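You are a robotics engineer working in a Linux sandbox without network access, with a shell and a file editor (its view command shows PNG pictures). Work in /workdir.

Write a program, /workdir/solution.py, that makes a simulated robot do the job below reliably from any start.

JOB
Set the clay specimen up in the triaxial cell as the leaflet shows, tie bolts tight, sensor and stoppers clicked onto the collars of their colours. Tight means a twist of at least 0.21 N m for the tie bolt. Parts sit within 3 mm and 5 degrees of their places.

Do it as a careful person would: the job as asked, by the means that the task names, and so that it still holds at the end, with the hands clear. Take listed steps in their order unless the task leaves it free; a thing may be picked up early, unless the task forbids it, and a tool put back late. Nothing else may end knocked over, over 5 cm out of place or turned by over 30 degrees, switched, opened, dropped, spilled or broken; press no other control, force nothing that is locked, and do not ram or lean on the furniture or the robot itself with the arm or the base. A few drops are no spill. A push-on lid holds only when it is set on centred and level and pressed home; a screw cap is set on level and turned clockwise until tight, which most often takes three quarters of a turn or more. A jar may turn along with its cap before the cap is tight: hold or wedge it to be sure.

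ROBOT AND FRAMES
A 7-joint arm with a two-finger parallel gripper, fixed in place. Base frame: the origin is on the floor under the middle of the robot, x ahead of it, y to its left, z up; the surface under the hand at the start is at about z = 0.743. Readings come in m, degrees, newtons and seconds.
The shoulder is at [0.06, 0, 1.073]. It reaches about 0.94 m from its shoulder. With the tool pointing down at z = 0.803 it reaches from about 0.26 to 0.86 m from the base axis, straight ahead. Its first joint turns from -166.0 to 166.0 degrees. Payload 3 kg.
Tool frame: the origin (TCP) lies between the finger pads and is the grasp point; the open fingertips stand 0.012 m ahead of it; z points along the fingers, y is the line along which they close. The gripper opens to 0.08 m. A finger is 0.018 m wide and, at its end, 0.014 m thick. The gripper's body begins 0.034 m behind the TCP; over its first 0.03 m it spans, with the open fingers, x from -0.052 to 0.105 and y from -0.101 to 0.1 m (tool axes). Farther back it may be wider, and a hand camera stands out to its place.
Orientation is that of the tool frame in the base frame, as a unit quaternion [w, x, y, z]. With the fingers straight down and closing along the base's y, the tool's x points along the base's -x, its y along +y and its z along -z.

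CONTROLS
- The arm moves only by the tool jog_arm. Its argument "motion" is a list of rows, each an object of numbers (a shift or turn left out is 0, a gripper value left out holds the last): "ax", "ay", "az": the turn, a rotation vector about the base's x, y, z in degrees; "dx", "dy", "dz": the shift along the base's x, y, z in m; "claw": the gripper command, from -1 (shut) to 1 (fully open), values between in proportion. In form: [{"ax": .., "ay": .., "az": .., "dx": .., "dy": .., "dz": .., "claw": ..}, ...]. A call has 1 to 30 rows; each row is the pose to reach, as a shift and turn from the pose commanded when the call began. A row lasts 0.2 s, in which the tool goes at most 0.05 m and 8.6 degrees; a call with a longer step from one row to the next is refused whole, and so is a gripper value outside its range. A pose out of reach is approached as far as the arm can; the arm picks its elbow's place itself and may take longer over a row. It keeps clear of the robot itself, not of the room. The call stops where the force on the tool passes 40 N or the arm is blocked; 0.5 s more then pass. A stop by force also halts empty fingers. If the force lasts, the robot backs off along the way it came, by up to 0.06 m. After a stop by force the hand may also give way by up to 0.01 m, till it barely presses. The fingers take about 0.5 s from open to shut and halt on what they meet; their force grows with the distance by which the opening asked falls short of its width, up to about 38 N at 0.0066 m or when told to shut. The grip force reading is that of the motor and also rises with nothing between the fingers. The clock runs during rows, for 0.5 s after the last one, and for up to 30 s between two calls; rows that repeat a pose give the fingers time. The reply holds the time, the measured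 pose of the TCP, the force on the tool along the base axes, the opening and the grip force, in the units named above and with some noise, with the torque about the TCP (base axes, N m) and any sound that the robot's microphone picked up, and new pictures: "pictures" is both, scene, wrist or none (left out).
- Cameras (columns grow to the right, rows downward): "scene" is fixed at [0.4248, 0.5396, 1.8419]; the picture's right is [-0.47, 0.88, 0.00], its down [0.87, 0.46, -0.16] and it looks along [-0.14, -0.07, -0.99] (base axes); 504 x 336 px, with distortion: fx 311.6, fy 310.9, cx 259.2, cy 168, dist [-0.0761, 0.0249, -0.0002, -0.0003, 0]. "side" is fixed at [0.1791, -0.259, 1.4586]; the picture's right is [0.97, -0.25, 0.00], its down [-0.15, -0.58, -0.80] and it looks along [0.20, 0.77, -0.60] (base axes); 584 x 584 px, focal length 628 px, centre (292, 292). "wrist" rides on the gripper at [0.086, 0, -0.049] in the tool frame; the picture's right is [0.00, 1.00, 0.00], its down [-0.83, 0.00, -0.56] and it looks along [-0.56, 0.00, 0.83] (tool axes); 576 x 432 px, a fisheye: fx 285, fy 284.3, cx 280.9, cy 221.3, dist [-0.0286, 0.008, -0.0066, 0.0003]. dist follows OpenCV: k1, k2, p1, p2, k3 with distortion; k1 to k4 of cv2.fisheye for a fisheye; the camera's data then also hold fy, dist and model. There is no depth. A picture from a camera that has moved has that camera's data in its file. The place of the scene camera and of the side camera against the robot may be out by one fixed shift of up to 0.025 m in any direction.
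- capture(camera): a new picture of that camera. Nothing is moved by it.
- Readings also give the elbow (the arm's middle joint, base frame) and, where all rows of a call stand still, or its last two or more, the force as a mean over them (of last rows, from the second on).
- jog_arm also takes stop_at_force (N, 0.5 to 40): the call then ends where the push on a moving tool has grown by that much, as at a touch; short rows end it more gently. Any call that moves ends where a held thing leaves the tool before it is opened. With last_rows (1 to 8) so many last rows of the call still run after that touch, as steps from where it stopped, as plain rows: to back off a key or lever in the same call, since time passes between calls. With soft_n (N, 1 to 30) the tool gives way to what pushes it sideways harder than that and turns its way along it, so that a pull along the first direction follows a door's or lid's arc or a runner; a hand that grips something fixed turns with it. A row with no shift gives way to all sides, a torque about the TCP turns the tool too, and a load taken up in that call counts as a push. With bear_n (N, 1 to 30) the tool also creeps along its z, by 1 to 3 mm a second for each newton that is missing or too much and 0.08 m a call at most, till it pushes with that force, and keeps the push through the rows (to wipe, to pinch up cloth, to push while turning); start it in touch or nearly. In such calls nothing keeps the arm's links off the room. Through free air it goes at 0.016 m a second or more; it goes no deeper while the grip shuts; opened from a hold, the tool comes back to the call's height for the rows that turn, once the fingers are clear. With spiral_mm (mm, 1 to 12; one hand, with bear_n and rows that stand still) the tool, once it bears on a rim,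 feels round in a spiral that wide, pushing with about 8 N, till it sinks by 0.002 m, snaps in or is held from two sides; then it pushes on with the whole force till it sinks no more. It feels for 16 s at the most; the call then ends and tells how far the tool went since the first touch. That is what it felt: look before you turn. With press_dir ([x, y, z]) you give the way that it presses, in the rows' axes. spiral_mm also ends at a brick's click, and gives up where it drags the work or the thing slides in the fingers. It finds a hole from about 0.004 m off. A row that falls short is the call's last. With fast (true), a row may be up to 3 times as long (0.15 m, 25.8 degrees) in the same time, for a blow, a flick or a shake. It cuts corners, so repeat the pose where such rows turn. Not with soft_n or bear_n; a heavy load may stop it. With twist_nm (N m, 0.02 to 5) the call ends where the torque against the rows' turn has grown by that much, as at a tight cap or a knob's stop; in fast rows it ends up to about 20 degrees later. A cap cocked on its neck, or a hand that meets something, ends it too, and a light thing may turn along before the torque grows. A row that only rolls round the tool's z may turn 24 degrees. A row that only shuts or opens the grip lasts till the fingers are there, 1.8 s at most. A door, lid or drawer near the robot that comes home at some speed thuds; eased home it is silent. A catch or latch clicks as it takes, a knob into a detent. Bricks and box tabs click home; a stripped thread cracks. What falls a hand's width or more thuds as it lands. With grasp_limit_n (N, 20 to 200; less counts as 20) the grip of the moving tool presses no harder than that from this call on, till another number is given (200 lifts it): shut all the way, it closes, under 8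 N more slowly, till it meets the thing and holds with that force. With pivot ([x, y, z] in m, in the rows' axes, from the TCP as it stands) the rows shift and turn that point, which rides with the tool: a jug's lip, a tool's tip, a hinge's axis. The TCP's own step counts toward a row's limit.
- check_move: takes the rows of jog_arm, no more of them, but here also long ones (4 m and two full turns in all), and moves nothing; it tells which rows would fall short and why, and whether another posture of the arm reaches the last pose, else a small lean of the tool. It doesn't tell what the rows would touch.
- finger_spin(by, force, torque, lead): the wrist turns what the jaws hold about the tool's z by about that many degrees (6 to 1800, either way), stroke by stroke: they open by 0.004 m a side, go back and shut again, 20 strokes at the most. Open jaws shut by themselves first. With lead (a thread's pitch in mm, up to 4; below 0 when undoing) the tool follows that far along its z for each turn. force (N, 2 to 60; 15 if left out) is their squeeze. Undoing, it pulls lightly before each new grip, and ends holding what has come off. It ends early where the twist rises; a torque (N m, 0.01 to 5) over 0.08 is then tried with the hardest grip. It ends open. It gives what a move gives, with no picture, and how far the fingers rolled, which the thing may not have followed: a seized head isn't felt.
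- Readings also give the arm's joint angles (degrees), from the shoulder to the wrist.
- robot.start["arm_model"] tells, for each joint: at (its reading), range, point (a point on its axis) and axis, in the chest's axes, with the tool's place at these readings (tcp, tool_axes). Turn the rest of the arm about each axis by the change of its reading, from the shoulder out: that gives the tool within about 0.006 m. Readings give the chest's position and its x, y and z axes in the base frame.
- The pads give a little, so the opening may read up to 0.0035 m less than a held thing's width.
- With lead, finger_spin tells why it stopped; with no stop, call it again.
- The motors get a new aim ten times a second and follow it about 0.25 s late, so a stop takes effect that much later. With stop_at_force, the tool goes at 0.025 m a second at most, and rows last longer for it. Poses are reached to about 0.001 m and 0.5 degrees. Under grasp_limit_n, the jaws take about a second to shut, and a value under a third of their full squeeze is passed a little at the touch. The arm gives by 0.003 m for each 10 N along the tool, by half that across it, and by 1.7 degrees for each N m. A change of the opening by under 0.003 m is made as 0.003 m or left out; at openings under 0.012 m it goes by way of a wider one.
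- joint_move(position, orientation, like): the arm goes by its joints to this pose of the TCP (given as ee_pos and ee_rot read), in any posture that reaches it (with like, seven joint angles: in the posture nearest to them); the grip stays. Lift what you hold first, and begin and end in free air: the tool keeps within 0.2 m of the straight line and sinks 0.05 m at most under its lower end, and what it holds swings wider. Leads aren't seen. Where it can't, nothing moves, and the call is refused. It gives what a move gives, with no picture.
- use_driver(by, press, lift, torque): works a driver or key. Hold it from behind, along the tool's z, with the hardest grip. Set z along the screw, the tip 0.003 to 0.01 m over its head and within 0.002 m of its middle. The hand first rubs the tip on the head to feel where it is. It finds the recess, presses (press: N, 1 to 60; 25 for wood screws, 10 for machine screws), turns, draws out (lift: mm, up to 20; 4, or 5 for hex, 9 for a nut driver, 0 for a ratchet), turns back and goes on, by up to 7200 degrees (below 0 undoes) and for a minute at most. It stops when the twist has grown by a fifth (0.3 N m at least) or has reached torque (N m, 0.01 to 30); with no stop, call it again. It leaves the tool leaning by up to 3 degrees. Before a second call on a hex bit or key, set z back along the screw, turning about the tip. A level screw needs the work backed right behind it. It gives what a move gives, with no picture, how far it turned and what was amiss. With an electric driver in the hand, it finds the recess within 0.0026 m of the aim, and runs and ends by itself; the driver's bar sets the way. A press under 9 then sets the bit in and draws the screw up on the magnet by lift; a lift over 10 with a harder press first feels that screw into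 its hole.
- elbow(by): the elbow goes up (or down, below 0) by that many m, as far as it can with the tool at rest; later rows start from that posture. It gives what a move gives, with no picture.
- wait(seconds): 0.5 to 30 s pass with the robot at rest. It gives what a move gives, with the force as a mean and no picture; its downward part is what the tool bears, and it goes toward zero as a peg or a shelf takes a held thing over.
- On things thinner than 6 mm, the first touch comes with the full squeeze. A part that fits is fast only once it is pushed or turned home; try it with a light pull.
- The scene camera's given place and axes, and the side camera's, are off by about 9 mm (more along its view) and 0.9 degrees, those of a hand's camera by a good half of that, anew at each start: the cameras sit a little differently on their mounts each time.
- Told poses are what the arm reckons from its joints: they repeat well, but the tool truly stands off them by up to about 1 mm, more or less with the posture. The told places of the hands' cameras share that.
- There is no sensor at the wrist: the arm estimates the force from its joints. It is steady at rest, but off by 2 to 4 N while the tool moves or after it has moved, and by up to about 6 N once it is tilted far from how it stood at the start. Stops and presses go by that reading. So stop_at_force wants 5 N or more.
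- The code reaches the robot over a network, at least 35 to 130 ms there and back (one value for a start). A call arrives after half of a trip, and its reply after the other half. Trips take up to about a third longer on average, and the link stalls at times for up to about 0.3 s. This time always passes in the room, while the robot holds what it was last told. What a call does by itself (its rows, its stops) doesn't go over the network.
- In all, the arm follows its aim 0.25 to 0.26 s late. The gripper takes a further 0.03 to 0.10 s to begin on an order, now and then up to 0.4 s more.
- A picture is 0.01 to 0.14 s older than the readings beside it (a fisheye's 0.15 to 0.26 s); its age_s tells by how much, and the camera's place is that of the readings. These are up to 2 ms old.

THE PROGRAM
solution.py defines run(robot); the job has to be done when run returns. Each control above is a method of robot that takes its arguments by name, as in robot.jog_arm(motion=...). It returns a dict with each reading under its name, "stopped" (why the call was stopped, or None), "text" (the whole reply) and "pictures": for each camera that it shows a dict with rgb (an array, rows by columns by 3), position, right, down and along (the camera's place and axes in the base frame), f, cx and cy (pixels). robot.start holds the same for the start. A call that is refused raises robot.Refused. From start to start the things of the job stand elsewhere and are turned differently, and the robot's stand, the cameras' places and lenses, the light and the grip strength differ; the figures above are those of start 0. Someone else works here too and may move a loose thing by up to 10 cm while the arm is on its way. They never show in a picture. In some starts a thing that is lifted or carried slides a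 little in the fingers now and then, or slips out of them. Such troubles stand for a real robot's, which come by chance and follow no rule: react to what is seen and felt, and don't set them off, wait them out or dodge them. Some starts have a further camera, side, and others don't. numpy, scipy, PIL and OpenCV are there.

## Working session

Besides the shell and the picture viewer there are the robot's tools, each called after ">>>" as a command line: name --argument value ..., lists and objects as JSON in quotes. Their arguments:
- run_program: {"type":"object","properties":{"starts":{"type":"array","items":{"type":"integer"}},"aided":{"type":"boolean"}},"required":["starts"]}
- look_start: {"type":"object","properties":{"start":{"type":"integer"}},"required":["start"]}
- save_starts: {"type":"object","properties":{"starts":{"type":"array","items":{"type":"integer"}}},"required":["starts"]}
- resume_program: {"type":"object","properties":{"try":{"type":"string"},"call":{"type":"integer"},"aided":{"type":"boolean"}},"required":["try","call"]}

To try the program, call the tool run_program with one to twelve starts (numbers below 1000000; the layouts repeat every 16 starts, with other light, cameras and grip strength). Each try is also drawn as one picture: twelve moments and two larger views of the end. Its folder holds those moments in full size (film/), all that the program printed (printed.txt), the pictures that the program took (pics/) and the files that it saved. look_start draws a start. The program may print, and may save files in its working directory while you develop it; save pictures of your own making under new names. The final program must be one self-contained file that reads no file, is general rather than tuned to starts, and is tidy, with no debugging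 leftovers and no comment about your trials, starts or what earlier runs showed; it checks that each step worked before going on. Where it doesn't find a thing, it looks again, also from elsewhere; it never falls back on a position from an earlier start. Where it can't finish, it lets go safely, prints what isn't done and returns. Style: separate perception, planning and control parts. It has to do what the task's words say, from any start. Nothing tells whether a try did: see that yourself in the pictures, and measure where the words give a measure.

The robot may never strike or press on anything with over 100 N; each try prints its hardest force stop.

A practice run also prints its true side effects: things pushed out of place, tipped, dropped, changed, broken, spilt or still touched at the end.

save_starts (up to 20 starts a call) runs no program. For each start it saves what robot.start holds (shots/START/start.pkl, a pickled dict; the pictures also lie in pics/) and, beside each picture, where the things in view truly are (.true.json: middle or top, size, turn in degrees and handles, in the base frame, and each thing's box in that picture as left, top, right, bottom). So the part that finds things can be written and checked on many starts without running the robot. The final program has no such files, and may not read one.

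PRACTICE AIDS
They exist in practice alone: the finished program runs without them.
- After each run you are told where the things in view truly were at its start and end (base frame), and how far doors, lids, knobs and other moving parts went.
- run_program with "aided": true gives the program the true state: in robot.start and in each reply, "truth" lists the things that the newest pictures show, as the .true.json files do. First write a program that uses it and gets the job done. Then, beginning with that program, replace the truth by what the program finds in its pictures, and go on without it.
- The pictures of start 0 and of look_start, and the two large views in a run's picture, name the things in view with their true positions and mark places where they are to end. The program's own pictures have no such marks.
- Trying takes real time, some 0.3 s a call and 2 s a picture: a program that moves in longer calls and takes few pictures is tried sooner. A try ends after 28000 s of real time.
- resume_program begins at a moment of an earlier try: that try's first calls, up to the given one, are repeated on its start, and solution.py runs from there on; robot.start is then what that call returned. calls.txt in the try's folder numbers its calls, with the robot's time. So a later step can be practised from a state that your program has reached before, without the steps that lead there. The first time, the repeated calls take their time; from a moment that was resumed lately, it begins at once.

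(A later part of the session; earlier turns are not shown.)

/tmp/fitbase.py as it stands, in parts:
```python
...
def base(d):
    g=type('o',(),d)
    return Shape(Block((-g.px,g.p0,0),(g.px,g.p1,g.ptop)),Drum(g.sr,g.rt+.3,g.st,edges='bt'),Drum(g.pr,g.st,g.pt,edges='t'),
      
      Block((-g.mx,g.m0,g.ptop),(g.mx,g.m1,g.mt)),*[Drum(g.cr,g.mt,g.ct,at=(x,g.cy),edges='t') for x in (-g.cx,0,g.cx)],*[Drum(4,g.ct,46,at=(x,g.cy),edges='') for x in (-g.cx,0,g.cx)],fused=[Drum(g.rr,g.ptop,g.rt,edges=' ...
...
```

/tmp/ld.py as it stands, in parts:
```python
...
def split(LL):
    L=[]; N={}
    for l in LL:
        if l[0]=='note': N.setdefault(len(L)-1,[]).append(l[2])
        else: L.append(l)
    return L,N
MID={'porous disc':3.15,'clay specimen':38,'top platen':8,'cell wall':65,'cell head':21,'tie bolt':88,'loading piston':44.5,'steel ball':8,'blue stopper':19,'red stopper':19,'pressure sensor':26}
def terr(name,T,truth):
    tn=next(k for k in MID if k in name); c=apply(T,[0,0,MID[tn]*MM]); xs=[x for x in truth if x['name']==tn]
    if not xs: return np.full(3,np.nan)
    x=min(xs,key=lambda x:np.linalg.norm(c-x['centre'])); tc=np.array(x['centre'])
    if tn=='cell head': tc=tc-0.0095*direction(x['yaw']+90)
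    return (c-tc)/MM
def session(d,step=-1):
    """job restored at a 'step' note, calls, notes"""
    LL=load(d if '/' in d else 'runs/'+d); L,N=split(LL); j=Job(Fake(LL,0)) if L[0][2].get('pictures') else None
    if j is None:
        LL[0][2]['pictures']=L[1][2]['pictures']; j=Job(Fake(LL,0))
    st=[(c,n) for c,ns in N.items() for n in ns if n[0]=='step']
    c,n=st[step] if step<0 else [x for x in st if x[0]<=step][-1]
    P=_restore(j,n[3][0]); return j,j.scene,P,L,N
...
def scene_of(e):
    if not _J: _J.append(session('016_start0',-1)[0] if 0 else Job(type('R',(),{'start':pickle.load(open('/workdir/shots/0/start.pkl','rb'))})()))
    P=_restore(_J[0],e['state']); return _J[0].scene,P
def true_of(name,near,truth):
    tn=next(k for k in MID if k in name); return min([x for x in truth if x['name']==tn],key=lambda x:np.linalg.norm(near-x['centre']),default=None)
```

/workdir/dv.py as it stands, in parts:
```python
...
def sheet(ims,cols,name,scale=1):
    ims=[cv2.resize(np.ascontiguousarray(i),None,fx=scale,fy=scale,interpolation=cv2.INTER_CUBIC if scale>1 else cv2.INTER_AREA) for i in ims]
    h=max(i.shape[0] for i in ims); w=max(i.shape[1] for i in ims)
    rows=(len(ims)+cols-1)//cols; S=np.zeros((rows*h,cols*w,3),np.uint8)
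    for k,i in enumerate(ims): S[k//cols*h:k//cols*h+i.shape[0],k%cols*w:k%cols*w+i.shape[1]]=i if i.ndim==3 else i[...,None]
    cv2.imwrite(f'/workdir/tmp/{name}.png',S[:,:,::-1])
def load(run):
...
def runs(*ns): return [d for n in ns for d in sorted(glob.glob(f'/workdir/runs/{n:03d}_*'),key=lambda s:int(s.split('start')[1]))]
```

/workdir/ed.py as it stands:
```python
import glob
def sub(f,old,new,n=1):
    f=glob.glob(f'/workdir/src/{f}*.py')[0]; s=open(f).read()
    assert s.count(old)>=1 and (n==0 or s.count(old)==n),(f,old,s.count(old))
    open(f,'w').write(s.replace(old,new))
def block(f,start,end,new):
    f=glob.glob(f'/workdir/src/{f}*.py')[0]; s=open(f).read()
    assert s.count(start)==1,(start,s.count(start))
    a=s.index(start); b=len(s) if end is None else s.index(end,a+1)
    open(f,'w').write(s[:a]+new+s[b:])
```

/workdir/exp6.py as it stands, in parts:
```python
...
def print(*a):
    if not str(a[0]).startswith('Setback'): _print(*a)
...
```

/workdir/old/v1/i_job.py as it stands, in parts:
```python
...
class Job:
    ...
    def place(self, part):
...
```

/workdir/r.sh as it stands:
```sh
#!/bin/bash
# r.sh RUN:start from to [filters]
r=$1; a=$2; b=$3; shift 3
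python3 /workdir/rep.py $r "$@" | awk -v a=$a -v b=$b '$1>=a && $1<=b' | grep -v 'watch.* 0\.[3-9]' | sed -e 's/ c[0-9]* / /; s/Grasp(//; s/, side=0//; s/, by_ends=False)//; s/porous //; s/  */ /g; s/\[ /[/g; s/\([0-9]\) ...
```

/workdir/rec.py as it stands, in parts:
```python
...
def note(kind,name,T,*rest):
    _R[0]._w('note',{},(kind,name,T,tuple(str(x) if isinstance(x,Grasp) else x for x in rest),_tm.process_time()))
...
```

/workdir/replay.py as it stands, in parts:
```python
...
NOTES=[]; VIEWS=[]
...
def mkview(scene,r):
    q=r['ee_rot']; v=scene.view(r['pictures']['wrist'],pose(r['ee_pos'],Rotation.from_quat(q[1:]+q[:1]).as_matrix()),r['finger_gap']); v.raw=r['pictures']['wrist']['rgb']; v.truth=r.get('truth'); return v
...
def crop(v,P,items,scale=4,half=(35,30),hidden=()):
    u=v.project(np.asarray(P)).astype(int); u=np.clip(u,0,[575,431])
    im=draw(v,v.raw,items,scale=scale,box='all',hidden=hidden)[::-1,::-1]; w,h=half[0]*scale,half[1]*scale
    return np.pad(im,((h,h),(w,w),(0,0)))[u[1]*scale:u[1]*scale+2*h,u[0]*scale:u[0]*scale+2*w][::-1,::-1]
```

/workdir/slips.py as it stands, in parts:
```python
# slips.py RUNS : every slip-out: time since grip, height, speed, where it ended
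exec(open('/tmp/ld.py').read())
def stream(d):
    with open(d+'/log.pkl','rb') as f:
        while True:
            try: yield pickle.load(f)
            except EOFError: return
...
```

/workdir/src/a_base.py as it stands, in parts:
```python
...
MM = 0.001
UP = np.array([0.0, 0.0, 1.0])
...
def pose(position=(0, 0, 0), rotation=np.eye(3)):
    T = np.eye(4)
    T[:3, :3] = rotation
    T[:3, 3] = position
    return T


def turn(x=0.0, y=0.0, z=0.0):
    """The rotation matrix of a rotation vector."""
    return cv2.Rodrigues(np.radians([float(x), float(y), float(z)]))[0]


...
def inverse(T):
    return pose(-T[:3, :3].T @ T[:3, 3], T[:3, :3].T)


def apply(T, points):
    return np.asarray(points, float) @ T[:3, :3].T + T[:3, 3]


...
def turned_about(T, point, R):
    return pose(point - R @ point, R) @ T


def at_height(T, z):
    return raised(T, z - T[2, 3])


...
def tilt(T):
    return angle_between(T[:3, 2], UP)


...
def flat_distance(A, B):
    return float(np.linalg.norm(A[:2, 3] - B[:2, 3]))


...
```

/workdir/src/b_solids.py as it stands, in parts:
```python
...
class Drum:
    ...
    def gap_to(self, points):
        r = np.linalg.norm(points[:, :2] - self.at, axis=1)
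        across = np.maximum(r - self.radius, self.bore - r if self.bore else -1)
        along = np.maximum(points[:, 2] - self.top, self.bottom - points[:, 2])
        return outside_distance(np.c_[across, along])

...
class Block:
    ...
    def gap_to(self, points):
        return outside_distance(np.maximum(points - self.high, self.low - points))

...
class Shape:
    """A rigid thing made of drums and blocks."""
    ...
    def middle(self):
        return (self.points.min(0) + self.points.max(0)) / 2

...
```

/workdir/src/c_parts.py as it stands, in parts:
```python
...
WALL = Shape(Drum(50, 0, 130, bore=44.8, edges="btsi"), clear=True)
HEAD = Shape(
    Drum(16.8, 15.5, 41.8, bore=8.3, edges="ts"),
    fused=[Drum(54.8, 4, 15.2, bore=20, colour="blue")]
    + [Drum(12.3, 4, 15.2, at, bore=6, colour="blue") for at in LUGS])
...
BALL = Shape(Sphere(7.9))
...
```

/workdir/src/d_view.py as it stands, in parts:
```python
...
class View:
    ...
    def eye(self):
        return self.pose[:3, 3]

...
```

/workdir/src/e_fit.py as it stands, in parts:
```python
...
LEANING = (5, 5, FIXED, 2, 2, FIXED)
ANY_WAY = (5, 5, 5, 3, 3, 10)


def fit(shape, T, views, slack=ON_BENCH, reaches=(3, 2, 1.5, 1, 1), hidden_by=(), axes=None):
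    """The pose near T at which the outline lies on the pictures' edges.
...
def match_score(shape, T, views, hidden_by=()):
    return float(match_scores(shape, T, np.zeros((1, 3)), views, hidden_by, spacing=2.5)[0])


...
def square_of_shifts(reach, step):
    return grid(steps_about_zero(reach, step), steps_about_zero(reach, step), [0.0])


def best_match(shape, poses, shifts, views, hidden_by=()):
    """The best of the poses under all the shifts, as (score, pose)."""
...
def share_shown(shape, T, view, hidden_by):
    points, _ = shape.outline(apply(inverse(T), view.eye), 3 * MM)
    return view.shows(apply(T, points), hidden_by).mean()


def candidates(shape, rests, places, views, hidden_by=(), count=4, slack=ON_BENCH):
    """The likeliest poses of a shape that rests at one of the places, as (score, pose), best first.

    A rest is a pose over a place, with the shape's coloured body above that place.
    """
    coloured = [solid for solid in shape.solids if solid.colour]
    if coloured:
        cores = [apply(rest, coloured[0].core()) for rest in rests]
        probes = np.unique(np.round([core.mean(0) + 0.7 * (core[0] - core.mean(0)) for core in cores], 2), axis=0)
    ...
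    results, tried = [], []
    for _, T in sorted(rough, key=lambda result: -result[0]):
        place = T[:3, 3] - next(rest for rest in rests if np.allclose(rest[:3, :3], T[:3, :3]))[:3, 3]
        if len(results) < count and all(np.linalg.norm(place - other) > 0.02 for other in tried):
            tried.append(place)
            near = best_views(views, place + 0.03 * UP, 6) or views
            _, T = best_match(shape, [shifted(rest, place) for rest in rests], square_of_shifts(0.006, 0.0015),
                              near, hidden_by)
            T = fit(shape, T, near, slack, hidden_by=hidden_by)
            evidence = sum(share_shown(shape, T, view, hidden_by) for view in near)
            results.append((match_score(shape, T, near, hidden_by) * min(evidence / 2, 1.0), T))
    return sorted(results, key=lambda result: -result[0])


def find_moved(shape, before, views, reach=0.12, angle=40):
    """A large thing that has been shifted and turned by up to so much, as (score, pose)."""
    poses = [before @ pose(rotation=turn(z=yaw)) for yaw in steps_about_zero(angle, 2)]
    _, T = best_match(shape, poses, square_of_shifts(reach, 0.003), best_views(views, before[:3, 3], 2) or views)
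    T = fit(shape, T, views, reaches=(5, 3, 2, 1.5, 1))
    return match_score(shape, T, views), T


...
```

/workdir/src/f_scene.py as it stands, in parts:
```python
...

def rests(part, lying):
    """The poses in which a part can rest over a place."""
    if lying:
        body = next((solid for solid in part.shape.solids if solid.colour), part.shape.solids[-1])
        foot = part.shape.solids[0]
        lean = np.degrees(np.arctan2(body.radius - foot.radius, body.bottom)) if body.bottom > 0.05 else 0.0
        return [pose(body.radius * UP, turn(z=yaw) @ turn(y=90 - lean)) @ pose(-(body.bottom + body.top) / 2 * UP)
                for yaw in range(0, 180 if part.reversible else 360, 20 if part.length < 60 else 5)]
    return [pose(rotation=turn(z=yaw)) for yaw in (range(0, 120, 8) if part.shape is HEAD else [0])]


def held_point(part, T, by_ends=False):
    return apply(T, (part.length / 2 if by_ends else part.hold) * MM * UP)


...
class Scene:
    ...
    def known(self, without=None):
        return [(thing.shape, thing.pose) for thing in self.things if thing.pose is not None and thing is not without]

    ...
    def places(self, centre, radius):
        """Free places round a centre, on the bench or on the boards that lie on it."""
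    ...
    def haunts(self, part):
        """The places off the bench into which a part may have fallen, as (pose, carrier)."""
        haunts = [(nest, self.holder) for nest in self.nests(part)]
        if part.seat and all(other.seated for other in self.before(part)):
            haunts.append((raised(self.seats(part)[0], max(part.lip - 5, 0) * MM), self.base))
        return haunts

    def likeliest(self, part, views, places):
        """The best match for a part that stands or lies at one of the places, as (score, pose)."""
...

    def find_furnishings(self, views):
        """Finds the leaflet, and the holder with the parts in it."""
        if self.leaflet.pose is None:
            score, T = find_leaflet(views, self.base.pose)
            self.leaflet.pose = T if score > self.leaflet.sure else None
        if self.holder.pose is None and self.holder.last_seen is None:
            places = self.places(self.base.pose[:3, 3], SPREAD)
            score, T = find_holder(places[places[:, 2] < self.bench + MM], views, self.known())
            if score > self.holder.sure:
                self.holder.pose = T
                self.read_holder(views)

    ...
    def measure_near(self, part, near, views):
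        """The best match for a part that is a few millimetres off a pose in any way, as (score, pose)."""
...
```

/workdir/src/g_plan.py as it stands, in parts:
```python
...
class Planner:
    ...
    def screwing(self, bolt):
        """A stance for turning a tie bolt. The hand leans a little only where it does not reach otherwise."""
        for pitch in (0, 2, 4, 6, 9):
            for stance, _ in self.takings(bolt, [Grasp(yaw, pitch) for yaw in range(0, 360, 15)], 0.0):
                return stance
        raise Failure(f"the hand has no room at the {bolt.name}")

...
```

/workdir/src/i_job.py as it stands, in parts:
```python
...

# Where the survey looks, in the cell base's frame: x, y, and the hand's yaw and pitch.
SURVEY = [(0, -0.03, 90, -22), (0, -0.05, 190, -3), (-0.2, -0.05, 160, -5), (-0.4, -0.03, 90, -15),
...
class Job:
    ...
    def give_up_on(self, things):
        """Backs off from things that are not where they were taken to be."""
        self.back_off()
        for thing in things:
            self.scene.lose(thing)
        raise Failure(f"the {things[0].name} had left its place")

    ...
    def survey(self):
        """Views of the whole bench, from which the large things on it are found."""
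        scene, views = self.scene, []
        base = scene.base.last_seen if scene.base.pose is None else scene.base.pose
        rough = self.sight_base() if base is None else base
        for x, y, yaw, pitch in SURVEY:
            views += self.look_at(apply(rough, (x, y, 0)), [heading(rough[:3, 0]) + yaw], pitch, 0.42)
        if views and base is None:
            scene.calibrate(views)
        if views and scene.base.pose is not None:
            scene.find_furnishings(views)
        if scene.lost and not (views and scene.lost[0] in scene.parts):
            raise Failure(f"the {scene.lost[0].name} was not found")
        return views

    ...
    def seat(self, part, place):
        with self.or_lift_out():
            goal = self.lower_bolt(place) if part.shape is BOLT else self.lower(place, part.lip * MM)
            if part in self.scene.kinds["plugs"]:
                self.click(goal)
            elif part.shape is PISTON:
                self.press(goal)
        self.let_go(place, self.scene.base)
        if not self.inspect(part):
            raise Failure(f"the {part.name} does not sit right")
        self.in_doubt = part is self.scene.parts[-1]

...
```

```bash
cd /workdir && cat replay.py; cat > drops.py <<'E'
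# drops.py RUN : collects each forced drop into /tmp/D/RUN_start_n.pkl and tabulates
exec(open('/tmp/ld.py').read())
import os
os.makedirs('/tmp/D',exist_ok=True)
def stream(d):
    with open(d+'/log.pkl','rb') as f:
        while True:
            try: yield pickle.load(f)
            except EOFError: return
short=lambda s:s.replace('the ','').replace('porous ','').replace('loading ','').replace('pressure ','').replace('clay ','').replace('cell ','').replace('tie ','').replace('top ','').replace('steel ','').replace(' stopper','').replace(' out of fingers','').replace('had left its place','left').replace('does not sit right','unseated').replace('hand has no room at','noroom').replace('was not found','notfound')[:30]
for d in runs(int(sys.argv[1])):
    n=-1; E=[]; e=None
    for k,kw,r in stream(d):
        if k=='note':
            if r[0]=='drop': e=dict(name=r[1],T=r[2],n=n,calls=[],state=None,sb=[],open=True,found=None,d=d); E.append(e)
            if not e: continue
            if r[0]=='step' and e['state'] is None: e['state']=r[3][0]
            if r[0]=='search' and e['open']: e['open']=False; e['found']=(r[2],r[3][0])
            if r[0]=='setback': e['sb'].append(short(r[3][0]))
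            if r[0]=='failed': e['sb'].append('FAIL')
            continue
        n+=1
        if e and e['open'] and isinstance(r,dict) and r.get('pictures') and len(e['calls'])<4: e['calls'].append(r)
    print('==',d[-2:])
    for e in E:
        if e['state'] is None: continue
        pickle.dump(e,open('/tmp/D/%s_%04d.pkl'%(d[5:].replace('start',''),e['n']),'wb'))
        B=np.array(e['state']['things']['cell base'][0] or e['state']['things']['cell base'][3]); tr=[x for r in e['calls'] for x in r.get('truth') or []]
        x=true_of(e['name'],e['T'][:3,3],tr[::-1])
        sb=[k+('' if len(g)==1 else '*%d'%len(g)) for k,g in ((k,list(g)) for k,g in itertools.groupby(e['sb'][1:]))]
        sb=sb[:sb.index('FAIL')+1] if 'FAIL' in sb else sb
        f=lambda p:' '.join('%d'%v for v in apply(inverse(B),p)/MM)
        print(e['n'],short(e['name']),f(e['T'][:3,3]),'>',x and f(x['centre'])+' t%d'%x['tilt'],'err',e['found'] and e['found'][0] is not None and x and '%.0f'%np.linalg.norm(terr(e['name'],e['found'][0],[x])),','.join(sb).replace(short(e['name'])+' ','')[:70])
E
python3 drops.py 25
```

```text
# exec this; replay(dir, upto) -> job ; VIEWS = [(call, view)], NOTES
import sys; sys.path.insert(0,'/workdir')
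from dv import *
import time,traceback
exec(compile(''.join(open(f).read() for f in sorted(glob.glob('/workdir/src/*.py'))),'/workdir/solution.py','exec'))
np.set_printoptions(suppress=True,linewidth=200,precision=3)
class End(BaseException): pass
class Fake:
    class Refused(Exception): pass
    def __init__(s,L,upto): s.L=[l for l in L if l[0]!='note']; s.start=s.L[0][2]; s.n=0; s.upto=upto
    def __getattr__(s,name):
        def call(**kw):
            if s.n+1>=len(s.L) or s.n>=s.upto: raise End
            if s.L[s.n+1][0]!=name or ('pictures' in kw)!=('pictures' in s.L[s.n+1][1]): print('diverged at',s.n+1); raise End
            s.n+=1; r=s.L[s.n][2]
            if isinstance(r,str): raise s.Refused(r)
            return r
        return call
NOTES=[]; VIEWS=[]
def note(*a): NOTES.append(a)
def mkview(scene,r):
    q=r['ee_rot']; v=scene.view(r['pictures']['wrist'],pose(r['ee_pos'],Rotation.from_quat(q[1:]+q[:1]).as_matrix()),r['finger_gap']); v.raw=r['pictures']['wrist']['rgb']; v.truth=r.get('truth'); return v
def replay(d,upto=10**9):
    f=Fake(load(d),upto); job=Job(f); look=job.look; VIEWS.clear(); NOTES.clear()
    def l():
        v=look(); v.raw=job.arm.reply['pictures']['wrist']['rgb']; v.call=f.n; VIEWS.append(v); return v
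    job.look=l
    try: job.do()
    except End: pass
    except Exception: traceback.print_exc()
    return job
def crop(v,P,items,scale=4,half=(35,30),hidden=()):
    u=v.project(np.asarray(P)).astype(int); u=np.clip(u,0,[575,431])
    im=draw(v,v.raw,items,scale=scale,box='all',hidden=hidden)[::-1,::-1]; w,h=half[0]*scale,half[1]*scale
    return np.pad(im,((h,h),(w,w),(0,0)))[u[1]*scale:u[1]*scale+2*h,u[0]*scale:u[0]*scale+2*w][::-1,::-1]
== 40Traceback (most recent call last):
  File "/workdir/drops.py", line 27, in <module>
    pickle.dump(e,open('/tmp/D/%s_%04d.pkl'%(d[5:].replace('start',''),e['n']),'wb'))
                  ~~~~^^^^^^^^^^^^^^^^^^^^^^^^^^^^^^^^^^^^^^^^^^^^^^^^^^^^^^^^^^^^^^
FileNotFoundError: [Errno 2] No such file or directory: '/tmp/D/dir/runs/025_40_0070.pkl'
```

```bash
cd /workdir && sed -i "s|d\[5:\].replace|os.path.basename(d).replace|" drops.py && python3 drops.py 25
```

```text
== 40
70 lower disc 210 94 81 > 209 95 25 t0 err 2 
123 specimen -122 -179 38 > -123 -179 38 t0 err 1 
181 upper disc 285 96 179 > 284 97 25 t0 err 1 
238 platen -95 -105 142 > -117 -146 8 t0 err 1 
292 wall -167 -44 33 > -194 -69 65 t0 err 211 lower disc notfound*2,specimen notfound*3,FAIL
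1029 head 0 1 221 > 0 10 178 t0 err 1 noroom wall*3,FAIL
1058 blue 310 -111 91 > 285 -245 11 t92 err 1 FAIL
1176 sensor 222 -194 44 > 235 -167 11 t90 err 1 slipped,FAIL
1296 red 112 -92 35 > 132 -105 11 t90 err 1 
== 41
87 lower disc 138 68 137 > 178 77 12 t0 err 2 
117 piston 123 48 31 > 122 60 43 t0 err 1 
171 wall -167 -81 34 > -167 -72 64 t0 err 1 
201 specimen 0 0 65 > 175 -193 18 t90 err 273 
315 upper disc 295 59 80 > 296 58 24 t0 err 1 
375 platen 0 0 147 > 0 -2 140 t0 err 1 upper disc notfound*4,noroom upper disc,FAIL
863 head -314 -45 84 > -323 -30 20 t0 err 2 bolt 1 slipped
952 bolt 1 275 137 79 > 276 138 97 t2 err 2 
1021 bolt 2 150 82 165 > 0 61 113 t0 err 139 noroom bolt 2*4,FAIL
1050 bolt 3 61 -25 198 > 77 -3 87 t6 err 157 left,noroom bolt 3*2,FAIL
1171 ball 100 25 244 > 131 32 7 t8 err 1 piston notfound,noroom piston*3,FAIL
1246 blue -95 -73 246 > -220 -66 10 t90 err 1 
1341 sensor 280 -201 30 > 282 -175 10 t90 err 1 slipped,arm was stopped: stopped in ro
1482 red 265 -208 30 > 272 -188 10 t90 err 1 
== 43
83 lower disc 0 0 59 > 0 0 47 t0 err 1 
137 specimen 0 0 64 > 92 -72 28 t106 err 10 noroom lower disc*3,FAIL
180 upper disc 0 -3 78 > 4 -14 47 t0 err 1 platen left
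250 platen -49 -94 104 > -271 -69 7 t0 err 210 
337 wall 0 0 159 > 0 0 95 t0 err 1 platen notfound*4,FAIL
505 head -365 -63 25 > -360 -55 20 t0 err 1 
570 bolt 1 0 62 182 > -4 59 115 t7 err 6 
636 bolt 2 204 91 121 > 296 42 33 t104 err 216 noroom bolt 2*4,FAIL
709 bolt 3 53 -31 183 > 54 -30 113 t0 err 1 noroom piston*5,FAIL
773 blue -34 -131 71 > -66 -224 10 t90 err 0 
846 sensor 234 -133 45 > 269 -108 10 t90 err 0 
917 red 56 -119 79 > 73 -184 10 t90 err 1 
== 44
72 lower disc 255 -134 180 > 256 -123 12 t0 err 1 
132 specimen 0 0 65 > -235 -175 56 t0 err None 
232 upper disc 332 -57 212 > 332 -58 24 t0 err 1 
294 platen 0 0 147 > 4 -6 141 t0 err 1 noroom specimen,lower disc notfound*5,FAIL
807 wall 0 0 164 > 0 -1 95 t0 err 2 
860 head -65 13 216 > None err None notfound*5,FAIL
1053 blue 141 -85 129 > None err None noroom blue*4,FAIL
1082 sensor -101 -20 209 > None err None 
1173 red -308 -38 85 > None err None left*3,FAIL
== 45
81 lower disc 54 31 98 > 104 49 3 t0 err 1 
135 specimen 0 0 65 > 214 -34 56 t1 err None 
195 upper disc 280 68 81 > 280 68 25 t0 err 1 
250 platen -264 -202 34 > -264 -202 7 t0 err 0 slipped
332 wall -193 -67 34 > -192 -66 64 t0 err 0 
393 head 0 1 221 > 4 6 181 t4 err 7 platen notfound*5,FAIL
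655 sensor 74 -141 225 > 43 -208 11 t90 err 1 
720 red 407 -82 35 > 429 -76 11 t90 err 1 
== 46
74 lower disc 223 54 177 > 224 53 25 t0 err 1 
126 specimen 70 -94 86 > 163 -112 18 t90 err 0 
211 upper disc 0 0 141 > -2 -1 130 t0 err 0 
267 platen -109 -184 67 > -108 -185 7 t0 err 1 
327 wall 18 -5 171 > 0 0 95 t0 err 1 lower disc notfound,specimen notfound,upper disc notfound,platen notfo
719 head -300 -133 25 > -300 -143 20 t0 err 1 
782 bolt 1 0 62 182 > 1 63 118 t2 err 1 
847 bolt 2 288 137 77 > 289 139 97 t2 err 1 sensor left
924 bolt 3 53 -31 177 > 54 -28 118 t4 err 4 
989 piston -160 41 205 > -175 41 44 t0 err 0 noroom ball*5,FAIL
1076 blue 186 -188 46 > 209 -200 10 t90 err 1 
1171 sensor 135 -84 155 > 69 -52 38 t180 err 2 did not go down,there is no place to put senso*4,FAIL
1289 red 223 -111 80 > 261 -142 10 t90 err 0 
== 47
87 lower disc 26 -53 108 > 52 -38 33 t1 err 138 left,slipped,left*2,notfound,FAIL
208 specimen 9 -24 105 > 107 -77 18 t90 err 1 noroom specimen*4,FAIL
232 upper disc 110 -17 184 > 87 -8 12 t31 err 63 
284 platen -6 -1 102 > -136 19 7 t180 err 1 
342 wall 0 0 164 > 0 0 95 t0 err 1 platen notfound*4,FAIL
575 head -282 -202 99 > -292 -184 20 t0 err 1 
638 bolt 1 0 61 183 > 0 61 114 t0 err 1 bolt 2 slipped
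732 bolt 2 -54 -30 231 > 0 61 114 t0 err 224 noroom bolt 2*3,FAIL
762 bolt 3 53 -30 177 > 53 -30 114 t0 err 1 sensor left,sensor notfound*4,FAIL
1032 piston 0 0 209 > 0 -2 224 t4 err 12 
1096 ball 0 0 275 > 551 250 7 t153 err 603 notfound*5,FAIL
1216 blue 117 -111 98 > 182 -77 10 t90 err 0 
1325 red 722 -43 30 > 707 -22 10 t90 err 1 slipped
== 48
68 lower disc 0 0 59 > 0 0 48 t0 err 0 
122 specimen 3 -7 91 > -26 -79 49 t91 err 28 notfound,left,noroom specimen*4,FAIL
307 platen -1 1 131 > 5 2 59 t0 err 1 
361 wall 0 0 159 > 120 25 50 t90 err 121 platen notfound*4,FAIL
518 blue -69 -72 119 > -222 85 11 t90 err 16 noroom blue*4,FAIL
570 sensor 221 -122 107 > 182 -101 11 t90 err 0 FAIL
695 red -8 -135 85 > -3 -197 11 t90 err 1 arm was stopped: stopped in ro
== 49
71 lower disc 236 39 170 > 236 39 24 t0 err 1 
127 specimen -1 0 59 > -105 -76 18 t90 err 1 noroom specimen*4,FAIL
174 upper disc 0 0 58 > 0 0 54 t0 err 1 
224 wall -191 25 33 > -187 27 64 t0 err 1 
284 platen 0 0 71 > 119 6 7 t0 err 0 
373 head 0 0 171 > -332 -138 38 t1 err None 
444 bolt 1 0 62 183 > 0 61 114 t0 err 2 
510 bolt 2 324 96 77 > 326 99 97 t2 err 1 
576 bolt 3 52 -31 183 > 53 -32 113 t0 err 1 
641 piston 4 -29 252 > 5 -40 217 t0 err 242 notfound,noroom piston*4,FAIL
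726 blue 44 -233 87 > 99 -209 10 t90 err 1 
818 sensor 41 -153 79 > 322 -353 -729 t90 err 874 notfound*2,left,notfound*2,FAIL
1042 red 271 -152 45 > 258 -100 10 t90 err 1 
== 50
82 lower disc 0 0 94 > 0 0 47 t0 err 0 
137 specimen 0 0 65 > -326 -1 98 t1 err None 
208 upper disc 83 -6 167 > 0 -1 47 t0 err 120 
265 platen -136 -152 24 > -135 -161 7 t0 err 1 
326 wall 0 0 165 > 0 0 95 t0 err 1 lower disc notfound*5,FAIL
1171 head 0 0 205 > -7 -6 177 t0 err 1 
1232 bolt 1 1 62 183 > 0 61 114 t0 err 2 
1300 bolt 2 -53 -31 203 > -54 -32 118 t5 err 6 
1365 bolt 3 53 -32 183 > 54 -31 114 t0 err 0 
1428 piston 173 -3 215 > 167 12 9 t86 err 1 slipped,noroom piston*2,FAIL
1550 blue 120 -197 45 > 102 -186 10 t90 err 1 slipped
1634 sensor 108 -196 193 > 109 -159 10 t90 err 1 
1732 red 104 -112 121 > 153 -34 10 t90 err 0 slipped,arm was stopped: stopped in ro
```

```bash
cd /workdir && export W=130; (./r.sh 25:40 1058 1150 pick set park slid setback search; echo; ./r.sh 25:48 570 690 pick set park slid setback search; echo; ./r.sh 25:41 1171 1235 seat search setback; echo;  ./r.sh 25:46 989 1070 search pick set park seat setback; echo; ./r.sh 25:50 1428 1500 search pick set park 'in hand' setback) 2>&1 | grep -v STOP
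```

```text
1058 t2296 setback set the blue stopper in the blue stopper slipped out of the fingers
1065 t2310 search blue stopper err [-0.2 -1.1 -0.4] tilt 90.0/92 0.658 None [0.66]
1065 t2310 step set the blue stopper in 
1067 t2314 pick blue stopper yaw=21.689044493387627, pitch=0 [34 20 0 159 -0 1 12]
1077 t2328 set blue stopper None
1077 t2328 park blue stopper [0.52 0.29 0.75] [32 36 -0 121 -0 23 -167]
1088 t2351 step set the blue stopper in 
1092 t2361 pick blue stopper yaw=20.0, pitch=0 [32 36 -0 121 -0 23 12]
1102 t2375 set blue stopper None
1102 t2375 park blue stopper [0.52 0.29 0.75] [32 36 -0 120 -0 23 12]
1112 t2394 step set the blue stopper in 
1116 t2400 pick blue stopper yaw=20.0, pitch=0 [32 36 -0 121 -0 23 12]
1126 t2414 set blue stopper None
1126 t2414 park blue stopper [0.51 0.3 0.75] [32 36 0 121 0 23 31]
1136 t2433 step set the blue stopper in 
1140 t2440 pick blue stopper yaw=0.0, pitch=0 [32 36 -0 121 -0 23 32]
1150 t2454 set blue stopper None
1150 t2454 park blue stopper [0.52 0.29 0.75] [32 36 0 121 -0 23 12]

570 t1238 setback set the pressure sensor in the pressure sensor slipped out of the fingers
577 t1250 search pressure sensor err [-0.1 -0 -0.3] tilt 90.0/90 0.685 None [0.69]
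577 t1250 step set the pressure sensor in 
579 t1257 pick pressure sensor yaw=65.65856889511458, pitch=0 [46 29 0 134 0 17 -19]
589 t1270 set pressure sensor None
589 t1270 park pressure sensor [0.41 0.33 0.75] [42 30 0 133 0 17 22]
599 t1288 step set the pressure sensor in 
603 t1298 pick pressure sensor yaw=200.0, pitch=0 [42 30 0 133 0 17 -158]
613 t1311 set pressure sensor None
613 t1311 park pressure sensor [0.41 0.32 0.75] [42 30 0 133 0 17 -178]
623 t1329 step set the pressure sensor in 
627 t1339 pick pressure sensor yaw=40.0, pitch=0 [42 30 0 133 0 17 2]
637 t1352 set pressure sensor None
637 t1352 park pressure sensor [0.41 0.32 0.75] [41 30 0 132 0 18 1]
647 t1370 step set the pressure sensor in 
651 t1376 pick pressure sensor yaw=40.0, pitch=0 [42 30 0 133 0 17 2]
661 t1389 set pressure sensor None
661 t1389 park pressure sensor [0.41 0.33 0.75] [41 30 0 133 1 17 21]
671 t1406 step set the red stopper in 
676 t1416 pick red stopper yaw=-164.45369604099238, pitch=-48 [95 36 -5 122 -82 44 -31]
687 t1432 set red stopper [50 24 8 133 110 26 -149]

1171 t2102 setback set the steel ball in the steel ball slipped out of the fingers
1179 t2115 search steel ball err [0.5 0.5 0.7] tilt 0.0/8 0.354 None [np.float64(0.0), 0.35]
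1183 t2123 seat loading piston err [-0.5 1.3 -0.2] tilt 1.7/2 0 [0.8 1 -3.1] 1.7
1189 t2133 search loading piston err [138.8 -38.8 -181.3] tilt 85.5/2 0.337 None [0.0, np.float64(0.34)]
1213 t2228 search loading piston err [-76.8 -88.7 -170.8] tilt 85.5/2 0.31 None [np.float64(0.31)]
1220 t2272 search loading piston err [203.2 -120 -170.8] tilt 85.5/2 0.316 None [0.32]
1220 t2272 setback set the loading piston in the loading piston was not found
1226 t2289 search loading piston err [285.5 -185.5 -170.8] tilt 85.5/2 0.452 None [0.0, np.float64(0.45)]
1226 t2289 setback set the loading piston in the hand has no room at the loading piston
1226 t2289 setback set the loading piston in the hand has no room at the loading piston
1226 t2289 setback set the loading piston in the hand has no room at the loading piston

989 t2069 setback set the loading piston in the loading piston slipped out of the fingers
997 t2082 search loading piston err [-0.1 0.1 0 ] tilt 0.0/0 0.743 None [0.0, 0.74]
997 t2082 step set the loading piston in 
1007 t2102 pick loading piston yaw=75, pitch=0 [73 69 0 45 -0 66 -2]
1018 t2119 set loading piston [62 28 -0 93 -0 59 22]
1038 t2153 seat loading piston err [0.1 0.9 -0.1] tilt 0.4/0 0.758 [0.7 0.8 0.2] 0.442
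1038 t2153 step set the steel ball in 
1038 t2153 setback set the steel ball in the hand has no room at the steel ball
1042 t2164 seat loading piston err [0 1.1 -0.3] tilt 0.7/0 0.706 [0.8 0.8 0.1] 0.666
1042 t2164 step set the steel ball in 
1042 t2164 setback set the steel ball in the hand has no room at the steel ball
1046 t2175 seat loading piston err [0.6 1.1 -0.2] tilt 0.2/0 0.693 [0.8 1 0.2] 0.253
1046 t2175 step set the steel ball in 
1046 t2175 setback set the steel ball in the hand has no room at the steel ball
1050 t2186 seat loading piston err [0.3 0.6 -0.6] tilt 0.8/0 0.705 [1 0.8 -0.3] 0.76
1050 t2186 step set the steel ball in 
1050 t2186 setback set the steel ball in the hand has no room at the steel ball
1054 t2197 seat loading piston err [-0.1 2.3 -0.4] tilt 2.0/0 0.692 [0.8 1 -0 ] 1.98
1054 t2197 step set the steel ball in 
1054 t2197 setback set the steel ball in the hand has no room at the steel ball
1058 t2208 seat loading piston err [0.1 0.5 -0.3] tilt 0.8/0 0.702 [0.7 0.7 0 ] 0.765
1058 t2208 step set the blue stopper in 
1062 t2216 pick blue stopper yaw=-78.23760593980002, pitch=-48 [26 26 8 143 102 41 13]

1428 t2839 setback set the loading piston in the loading piston slipped out of the fingers
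1435 t2851 search loading piston err [0.8 0.1 -0.5] tilt 85.5/86 0.679 None [0.0, 0.68]
1435 t2851 step set the loading piston in 
1443 t2893 pick loading piston yaw=278.3702782670118, pitch=-30 [27 57 3 82 43 38 76]
1454 t2910 in hand loading piston err [0.4 0.3 -0.5] tilt 85.5/86 -1 moved [0 -0.1 0 ] 0.2
1456 t2912 in hand loading piston err [-0.2 -0.4 -0.3] tilt 85.5/86 0.727 moved [-0 0 0] 0.0
1456 t2912 set loading piston None
1456 t2912 park loading piston [0.25 0.72 0.74] [75 66 2 61 -27 74 -42]
1462 t2926 in hand loading piston err [-0.3 -0.1 3.1] tilt 85.5/81 0.72 moved [-0.2 -0.2 0.2] 0.1
1464 t2928 in hand loading piston err [-0.2 0.4 3.4] tilt 85.5/81 0.662 moved [-0.1 -0.1 0.1] 0.1
1466 t2930 in hand loading piston err [-0.7 -0.1 3.5] tilt 85.5/81 0.603 moved [-0.1 -0.1 0.1] 0.1
1469 t2936 step set the loading piston in 
1478 t2960 pick loading piston yaw=-50.00000000000001, pitch=-48 [61 53 3 92 76 42 49]
1487 t2973 in hand loading piston err [-0.7 0.7 -1 ] tilt 85.5/86 -1 moved [-0.3 -0 -0 ] 1.1
1489 t2975 in hand loading piston err [-0.3 0.9 -1.2] tilt 85.5/86 0.822 moved [0 -0 -0.2] 0.1
1489 t2975 set loading piston [37 26 8 114 7 3 -12]
1491 t2978 setback set the loading piston in the loading piston slipped out of the fingers
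```

```bash
cd /workdir
cat > /tmp/c23.py <<'E'
exec(open('/tmp/ld.py').read())
import os
for d in runs(23):
    n=-1; e=None; E=[]
    with open(d+'/log.pkl','rb') as f:
      while True:
        try: k,kw,r=pickle.load(f)
        except EOFError: break
        if k=='note':
            if r[0]=='step' and r[1].startswith('find '):
                nm=r[1][5:]; e=dict(name=nm,T=np.array(r[3][0]['things'][nm][3]),n=n,calls=[],state=r[3][0],d=d); E.append(e)
            if r[0]=='step' and r[1].startswith('found'): e=None
            continue
        n+=1
        if e and isinstance(r,dict) and r.get('pictures') and len(e['calls'])<3: e['calls'].append(r)
    for e in E: pickle.dump(e,open('/tmp/D/%s_%04d.pkl'%(os.path.basename(d).replace('start',''),e['n']),'wb'))
E
python3 /tmp/c23.py; cat >> /tmp/ld.py <<'E'
def dropped(pat='*',word=''):
    import os
    for f in sorted(glob.glob('/tmp/D/%s.pkl'%pat)):
        e=pickle.load(open(f,'rb'))
        if not any(w in e['name'] for w in word.split(',')): continue
        S,P=scene_of(e); part=P[e['name']]
        if part.pose is not None or S.held or not e['calls'] or S.base.pose is None: continue
        calls=[r for r in e['calls'][:3] if 'wrist' in r['pictures']]
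        for r in calls:
            for p in r['pictures'].values(): p['rgb']=cv2.imdecode(p['rgb'],1)
        views=[mkview(S,r) for r in calls]
        tn=next(k for k in MID if k in part.name)
        tr=[x for r in calls[::-1] for x in r.get('truth') or [] if x['name']==tn and not any(o is not part and tn in o.name and o.pose is not None and np.linalg.norm(terr(o.name,o.pose,[x]))<12 for o in S.parts)]
        yield os.path.basename(f)[1:-4],S,part,views,true_of(part.name,e['T'][:3,3],tr)
E
cat > /tmp/v1.py <<'E'
exec(open('/tmp/ld.py').read())
ims=[]
for key,S,part,views,x in dropped():
    if x is None: print(key,part.name,'none'); continue
    t=x['tilt']%90; z=(x['centre'][2]-S.bench)*1000
    if 7<t<83 and part.shape is not BALL or key in('25_47_0087','25_48_0122','25_48_0518','25_49_0641','25_46_1171','25_41_1021','25_47_0732','25_48_0361','25_41_1050'):
        print(key,part.name,x['tilt'],round(z))
        im=crop(views[1%len(views)],x['centre'],[],scale=2,half=(55,50)); im=np.ascontiguousarray(im); cv2.putText(im,key,(2,12),0,0.45,(255,255,0)); ims.append(im)
sheet(ims,6,'a')
E
python3 /tmp/v1.py
```

```text
23_0_0085 upper porous disc 24 21
23_1_0088 upper porous disc 24 21
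23_1_0109 tie bolt 1 103 33
23_1_0130 tie bolt 2 103 33
23_5_0068 lower porous disc 21 19
23_5_0088 upper porous disc 25 20
23_5_0173 tie bolt 3 103 33
25_41_1021 tie bolt 2 86 8
25_41_1050 tie bolt 3 6 87
25_43_0137 clay specimen 106 29
25_43_0636 tie bolt 2 104 34
25_44_0860 cell head none
25_44_1053 blue stopper none
25_44_1082 pressure sensor none
25_44_1173 red stopper none
25_46_1171 pressure sensor 180 38
25_47_0087 lower porous disc 1 34
25_47_0232 upper porous disc 31 13
25_47_0732 tie bolt 2 86 10
25_48_0122 clay specimen 91 49
25_48_0361 cell wall 90 50
25_48_0518 blue stopper 90 11
25_49_0174 upper porous disc none
25_49_0641 loading piston 0 218
```

View /workdir/tmp/a.png

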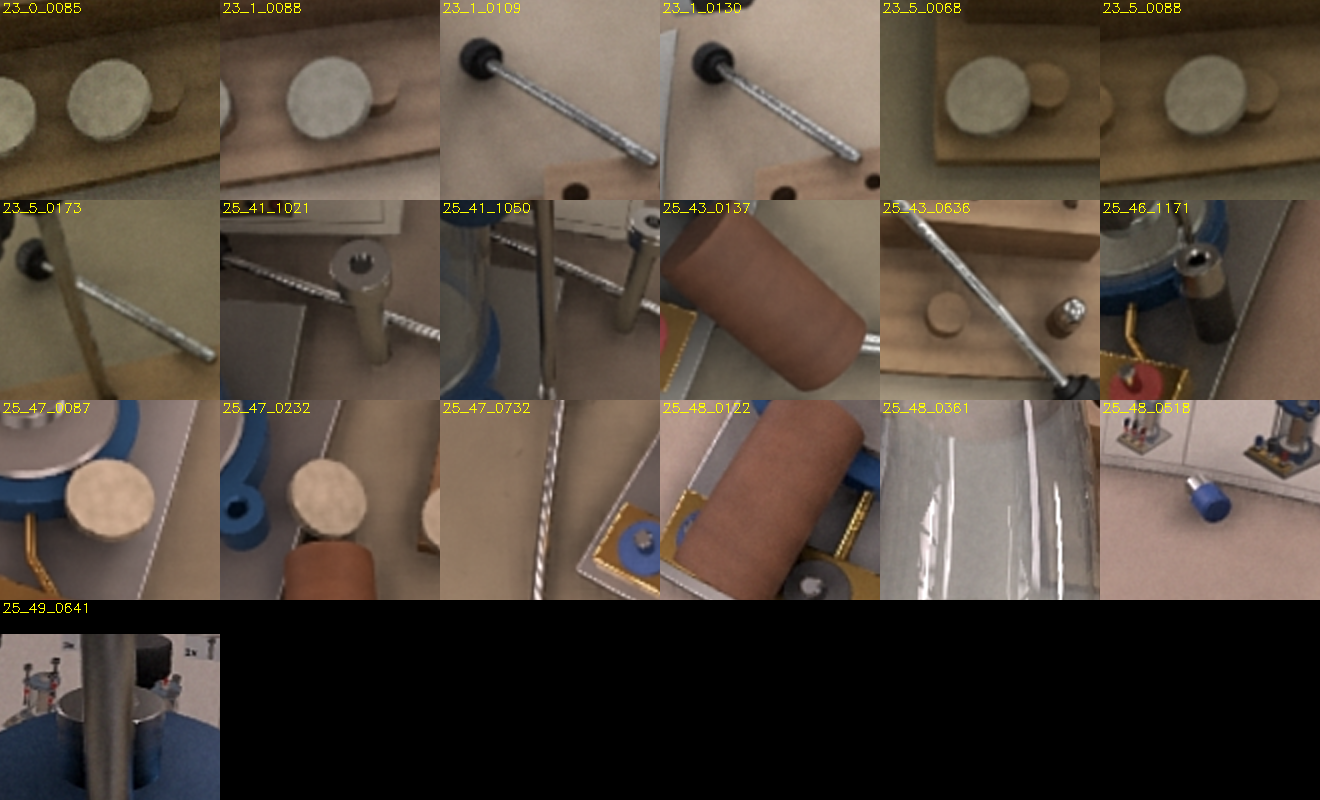

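```bash
cd /workdir && python3 - <<'E'
from ed import *
block('f_','def rests(part, lying):','def held_point','''def bulk(part):
    """The part's coloured or thickest solid, as a shape of its own."""
    return Shape(next((solid for solid in part.shape.solids if solid.colour), part.shape.solids[-1]))


def rests(part, lying):
    """The poses in which a part can rest over a place."""
    if lying:
        (body,), foot = bulk(part).solids, part.shape.solids[0]
        lean = np.degrees(np.arctan2(body.radius - foot.radius, body.bottom)) if body.bottom > 0.05 else 0.0
        return [pose(body.radius * UP, turn(z=yaw) @ turn(y=90 - lean)) @ pose(-(body.bottom + body.top) / 2 * UP)
                for yaw in range(0, 180 if part.reversible else 360, 20 if part.length < 60 else 5)]
    on_its_cap = [pose(part.length * MM * UP, turn(y=180))] * (part.rolls and not part.reversible)
    return [pose(rotation=turn(z=yaw)) for yaw in (range(0, 120, 8) if part.shape is HEAD else [0])] + on_its_cap


''')
sub('e_','def find_moved(','''def all_ways(pivot, step, most_tilt):
    """The poses of a round shape that point its axis every way, with the pivot at the origin."""
    return [pose(rotation=turn(z=yaw) @ turn(y=lean)) @ pose(-pivot)
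            for lean in np.linspace(0, most_tilt, int(most_tilt / step) + 1)
            for yaw in np.arange(0, 360, step / (np.sin(np.radians(lean)) + 1e-6))]


def find_tumbled(shape, body, middles, views, hidden_by):
    """The likeliest poses, at any tilt, of a shape whose body has its middle at one of those, as (score, pose)."""
    pivot, results = body.middle * UP, []
    ways = all_ways(pivot, np.clip(np.degrees(5 * MM / body.radius), 9, 18), 90)
    for _, T in candidates(body, ways, middles, views, count=6, slack=TUMBLED):
        centre = pose(apply(T, pivot))
        if shape is HEAD:
            poses = [T @ turned_about(np.eye(4), pivot, turn(x=flip) @ turn(z=yaw))
                     for flip in (0, 180) for yaw in range(0, 120, 5)]
        else:
            poses = [centre @ way for way in all_ways(pivot, np.degrees(5 * MM / shape.radius), 180)]
        _, T = best_match(shape, [T] + poses, np.zeros((1, 3)), views)
        T = fit(shape, T, views, TUMBLED, hidden_by=hidden_by, axes=centre)
        results.append((weighed_score(shape, T, views, hidden_by), T))
    return results


def find_moved(''')
sub('e_','''            evidence = sum(share_shown(shape, T, view, hidden_by) for view in near)
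            results.append((match_score(shape, T, near, hidden_by) * min(evidence / 2, 1.0), T))
''','''            results.append((weighed_score(shape, T, near, hidden_by), T))
''')
sub('e_','def candidates(','''def weighed_score(shape, T, views, hidden_by):
    """The match score, lowered where the views show little of the shape."""
    evidence = sum(share_shown(shape, T, view, hidden_by) for view in views)
    return match_score(shape, T, views, hidden_by) * min(evidence / 2, 1.0)


def candidates(''')
sub('e_','''            T = fit(shape, T, near, slack, hidden_by=hidden_by)
''','''            T = fit(shape, T, near, slack, hidden_by=hidden_by, axes=pose(place))
''')
sub('e_','ANY_WAY = (5, 5, 5, 3, 3, 10)\n','ANY_WAY = (5, 5, 5, 3, 3, 10)\nTUMBLED = (10, 10, 10, 15, 15, 15)\n')
sub('f_','''    def find_furnishings(''','''    def tumbled(self, part, views, radius):
        """The best match for a part that has come to rest in any way, on or against other things."""
        body = bulk(part)
        heights = np.arange(2, part.length + 70, 4) * MM
        flat = square_of_shifts(radius, 4 * MM)
        flat = flat[np.linalg.norm(flat, axis=1) < radius] + at_height(part.last_seen, self.bench)[:3, 3]
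        middles = (flat[:, None] + heights[:, None] * UP).reshape(-1, 3)
        gaps = np.minimum(self.gaps(middles), middles[:, 2] - self.bench)
        middles = middles[(gaps > -body.gap_to(body.middle[None]) - 2 * MM) & (gaps < body.radius + 2 * MM)]
        found = [(score, T) for score, T in find_tumbled(part.shape, body, middles, views, self.known())
                 if self.gaps(apply(T, part.shape.points)).min() > -3 * MM]
        note("tumbled", part.name, None, found, len(middles))
        return max(found, key=lambda result: result[0], default=(0.0, None))

    def find_furnishings(''')
E
cat > /tmp/s1.py <<'E'
exec(open('/tmp/ld.py').read())
def d(T,x,part):
    if T is None or x is None: return '-'
    t=tilt(T); dt=abs(t-x['tilt']); dt=min(dt,abs(180-t-x['tilt'])) if part.reversible else dt*(part.shape is not BALL)
    return '%.0f/%.0f'%(np.linalg.norm(terr(part.name,T,[x])),dt)
for key,S,part,views,x in dropped(sys.argv[1],sys.argv[2]):
    if x is None: continue
    t=time.time(); o=[key,part.name.split()[-1 if 'bolt' not in part.name else 1],'t%d'%x['tilt']]
    hs=[S.measure_near(part,T,views) for T,c in S.haunts(part) if flat_distance(T,part.last_seen)<0.2]
    o+=['H']+['%.2f %s'%(s,d(T,x,part)) for s,T in hs if s>0.1]
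    s,T=S.likeliest(part,views,S.places(part.last_seen[:3,3],0.2)); o+=['F %.2f'%s,d(T,x,part)]
    if part.shape is not WALL:
        s,T=S.tumbled(part,views,0.2); fs=[a for a,b in NOTES[-1][3] if np.linalg.norm(terr(part.name,b,[x]))>10]
        o+=['T %.2f'%s,d(T,x,part),'f%.2f'%max(fs,default=0)]
    print(*o,'%ds'%(time.time()-t),flush=True)
E
(timeout 570 python3 /tmp/s1.py '*' disc > /tmp/o1 2>&1 & timeout 570 python3 /tmp/s1.py '*' bolt > /tmp/o2 2>&1; wait); cat /tmp/o1 /tmp/o2
```

```text
23_0_0063 disc t0 H 0.95 1/1 F 0.29 40/0 T 0.95 1/1 f0.56 47s
23_0_0085 disc t24 H F 0.69 7/24 T 0.94 1/1 f0.66 45s
23_1_0068 disc t0 H 0.94 1/0 0.35 225/0 F 0.53 13/0 T 0.94 1/1 f0.68 47s
23_1_0088 disc t24 H F 0.68 7/24 T 0.92 1/0 f0.69 46s
23_3_0077 disc t0 H 0.93 1/1 F 0.51 13/0 T 0.93 1/1 f0.59 49s
23_3_0097 disc t0 H 0.27 35/4 F 0.94 1/0 T 0.94 2/0 f0.72 50s
23_5_0068 disc t21 H 0.21 35/18 F 0.73 5/21 T 0.92 1/0 f0.68 52s
23_5_0088 disc t25 H 0.26 47/21 0.18 14/21 F 0.67 6/25 T 0.93 1/0 f0.92 52s
25_40_0070 disc t0 H 0.95 2/1 F 0.28 169/0 T 0.95 2/1 f0.68 51s
25_40_0181 disc t0 H 0.95 1/1 F 0.26 140/0 T 0.95 1/1 f0.73 46s
25_41_0087 disc t0 H F 0.93 2/0 T 0.92 2/1 f0.31 50s
/workdir/solution.py:679: RuntimeWarning: Mean of empty slice.
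  return np.zeros(len(shifts)), 0.0
numpy/_core/_methods.py:144: RuntimeWarning: invalid value encountered in scalar divide
  ret = ret.dtype.type(ret / rcount)
/workdir/solution.py:612: RuntimeWarning: Mean of empty slice.
  self.view, self.points, self.share = view, points[seen], seen.mean()
23_0_0112 bolt t95 H F 0.39 276/9 T 0.00 - f0.00 76s
23_0_0132 bolt t95 H 0.13 114/94 F 0.69 194/9 T 0.79 3/1 f0.70 76s
23_0_0153 bolt t95 H F 0.77 129/9 T 0.79 5/2 f0.76 78s
23_1_0109 bolt t103 H F 0.70 27/17 T 0.64 16/10 f0.64 84s
23_1_0130 bolt t103 H F 0.74 189/17 T 0.73 189/17 f0.73 87s
23_1_0151 bolt t86 H F 0.43 37/0 T 0.73 5/2 f0.27 80s
/workdir/solution.py:778: RuntimeWarning: Mean of empty slice.
  
23_3_0124 bolt t4 H 0.77 1/0 F 0.59 215/82 T 0.18 186/74 f0.18 79s
```

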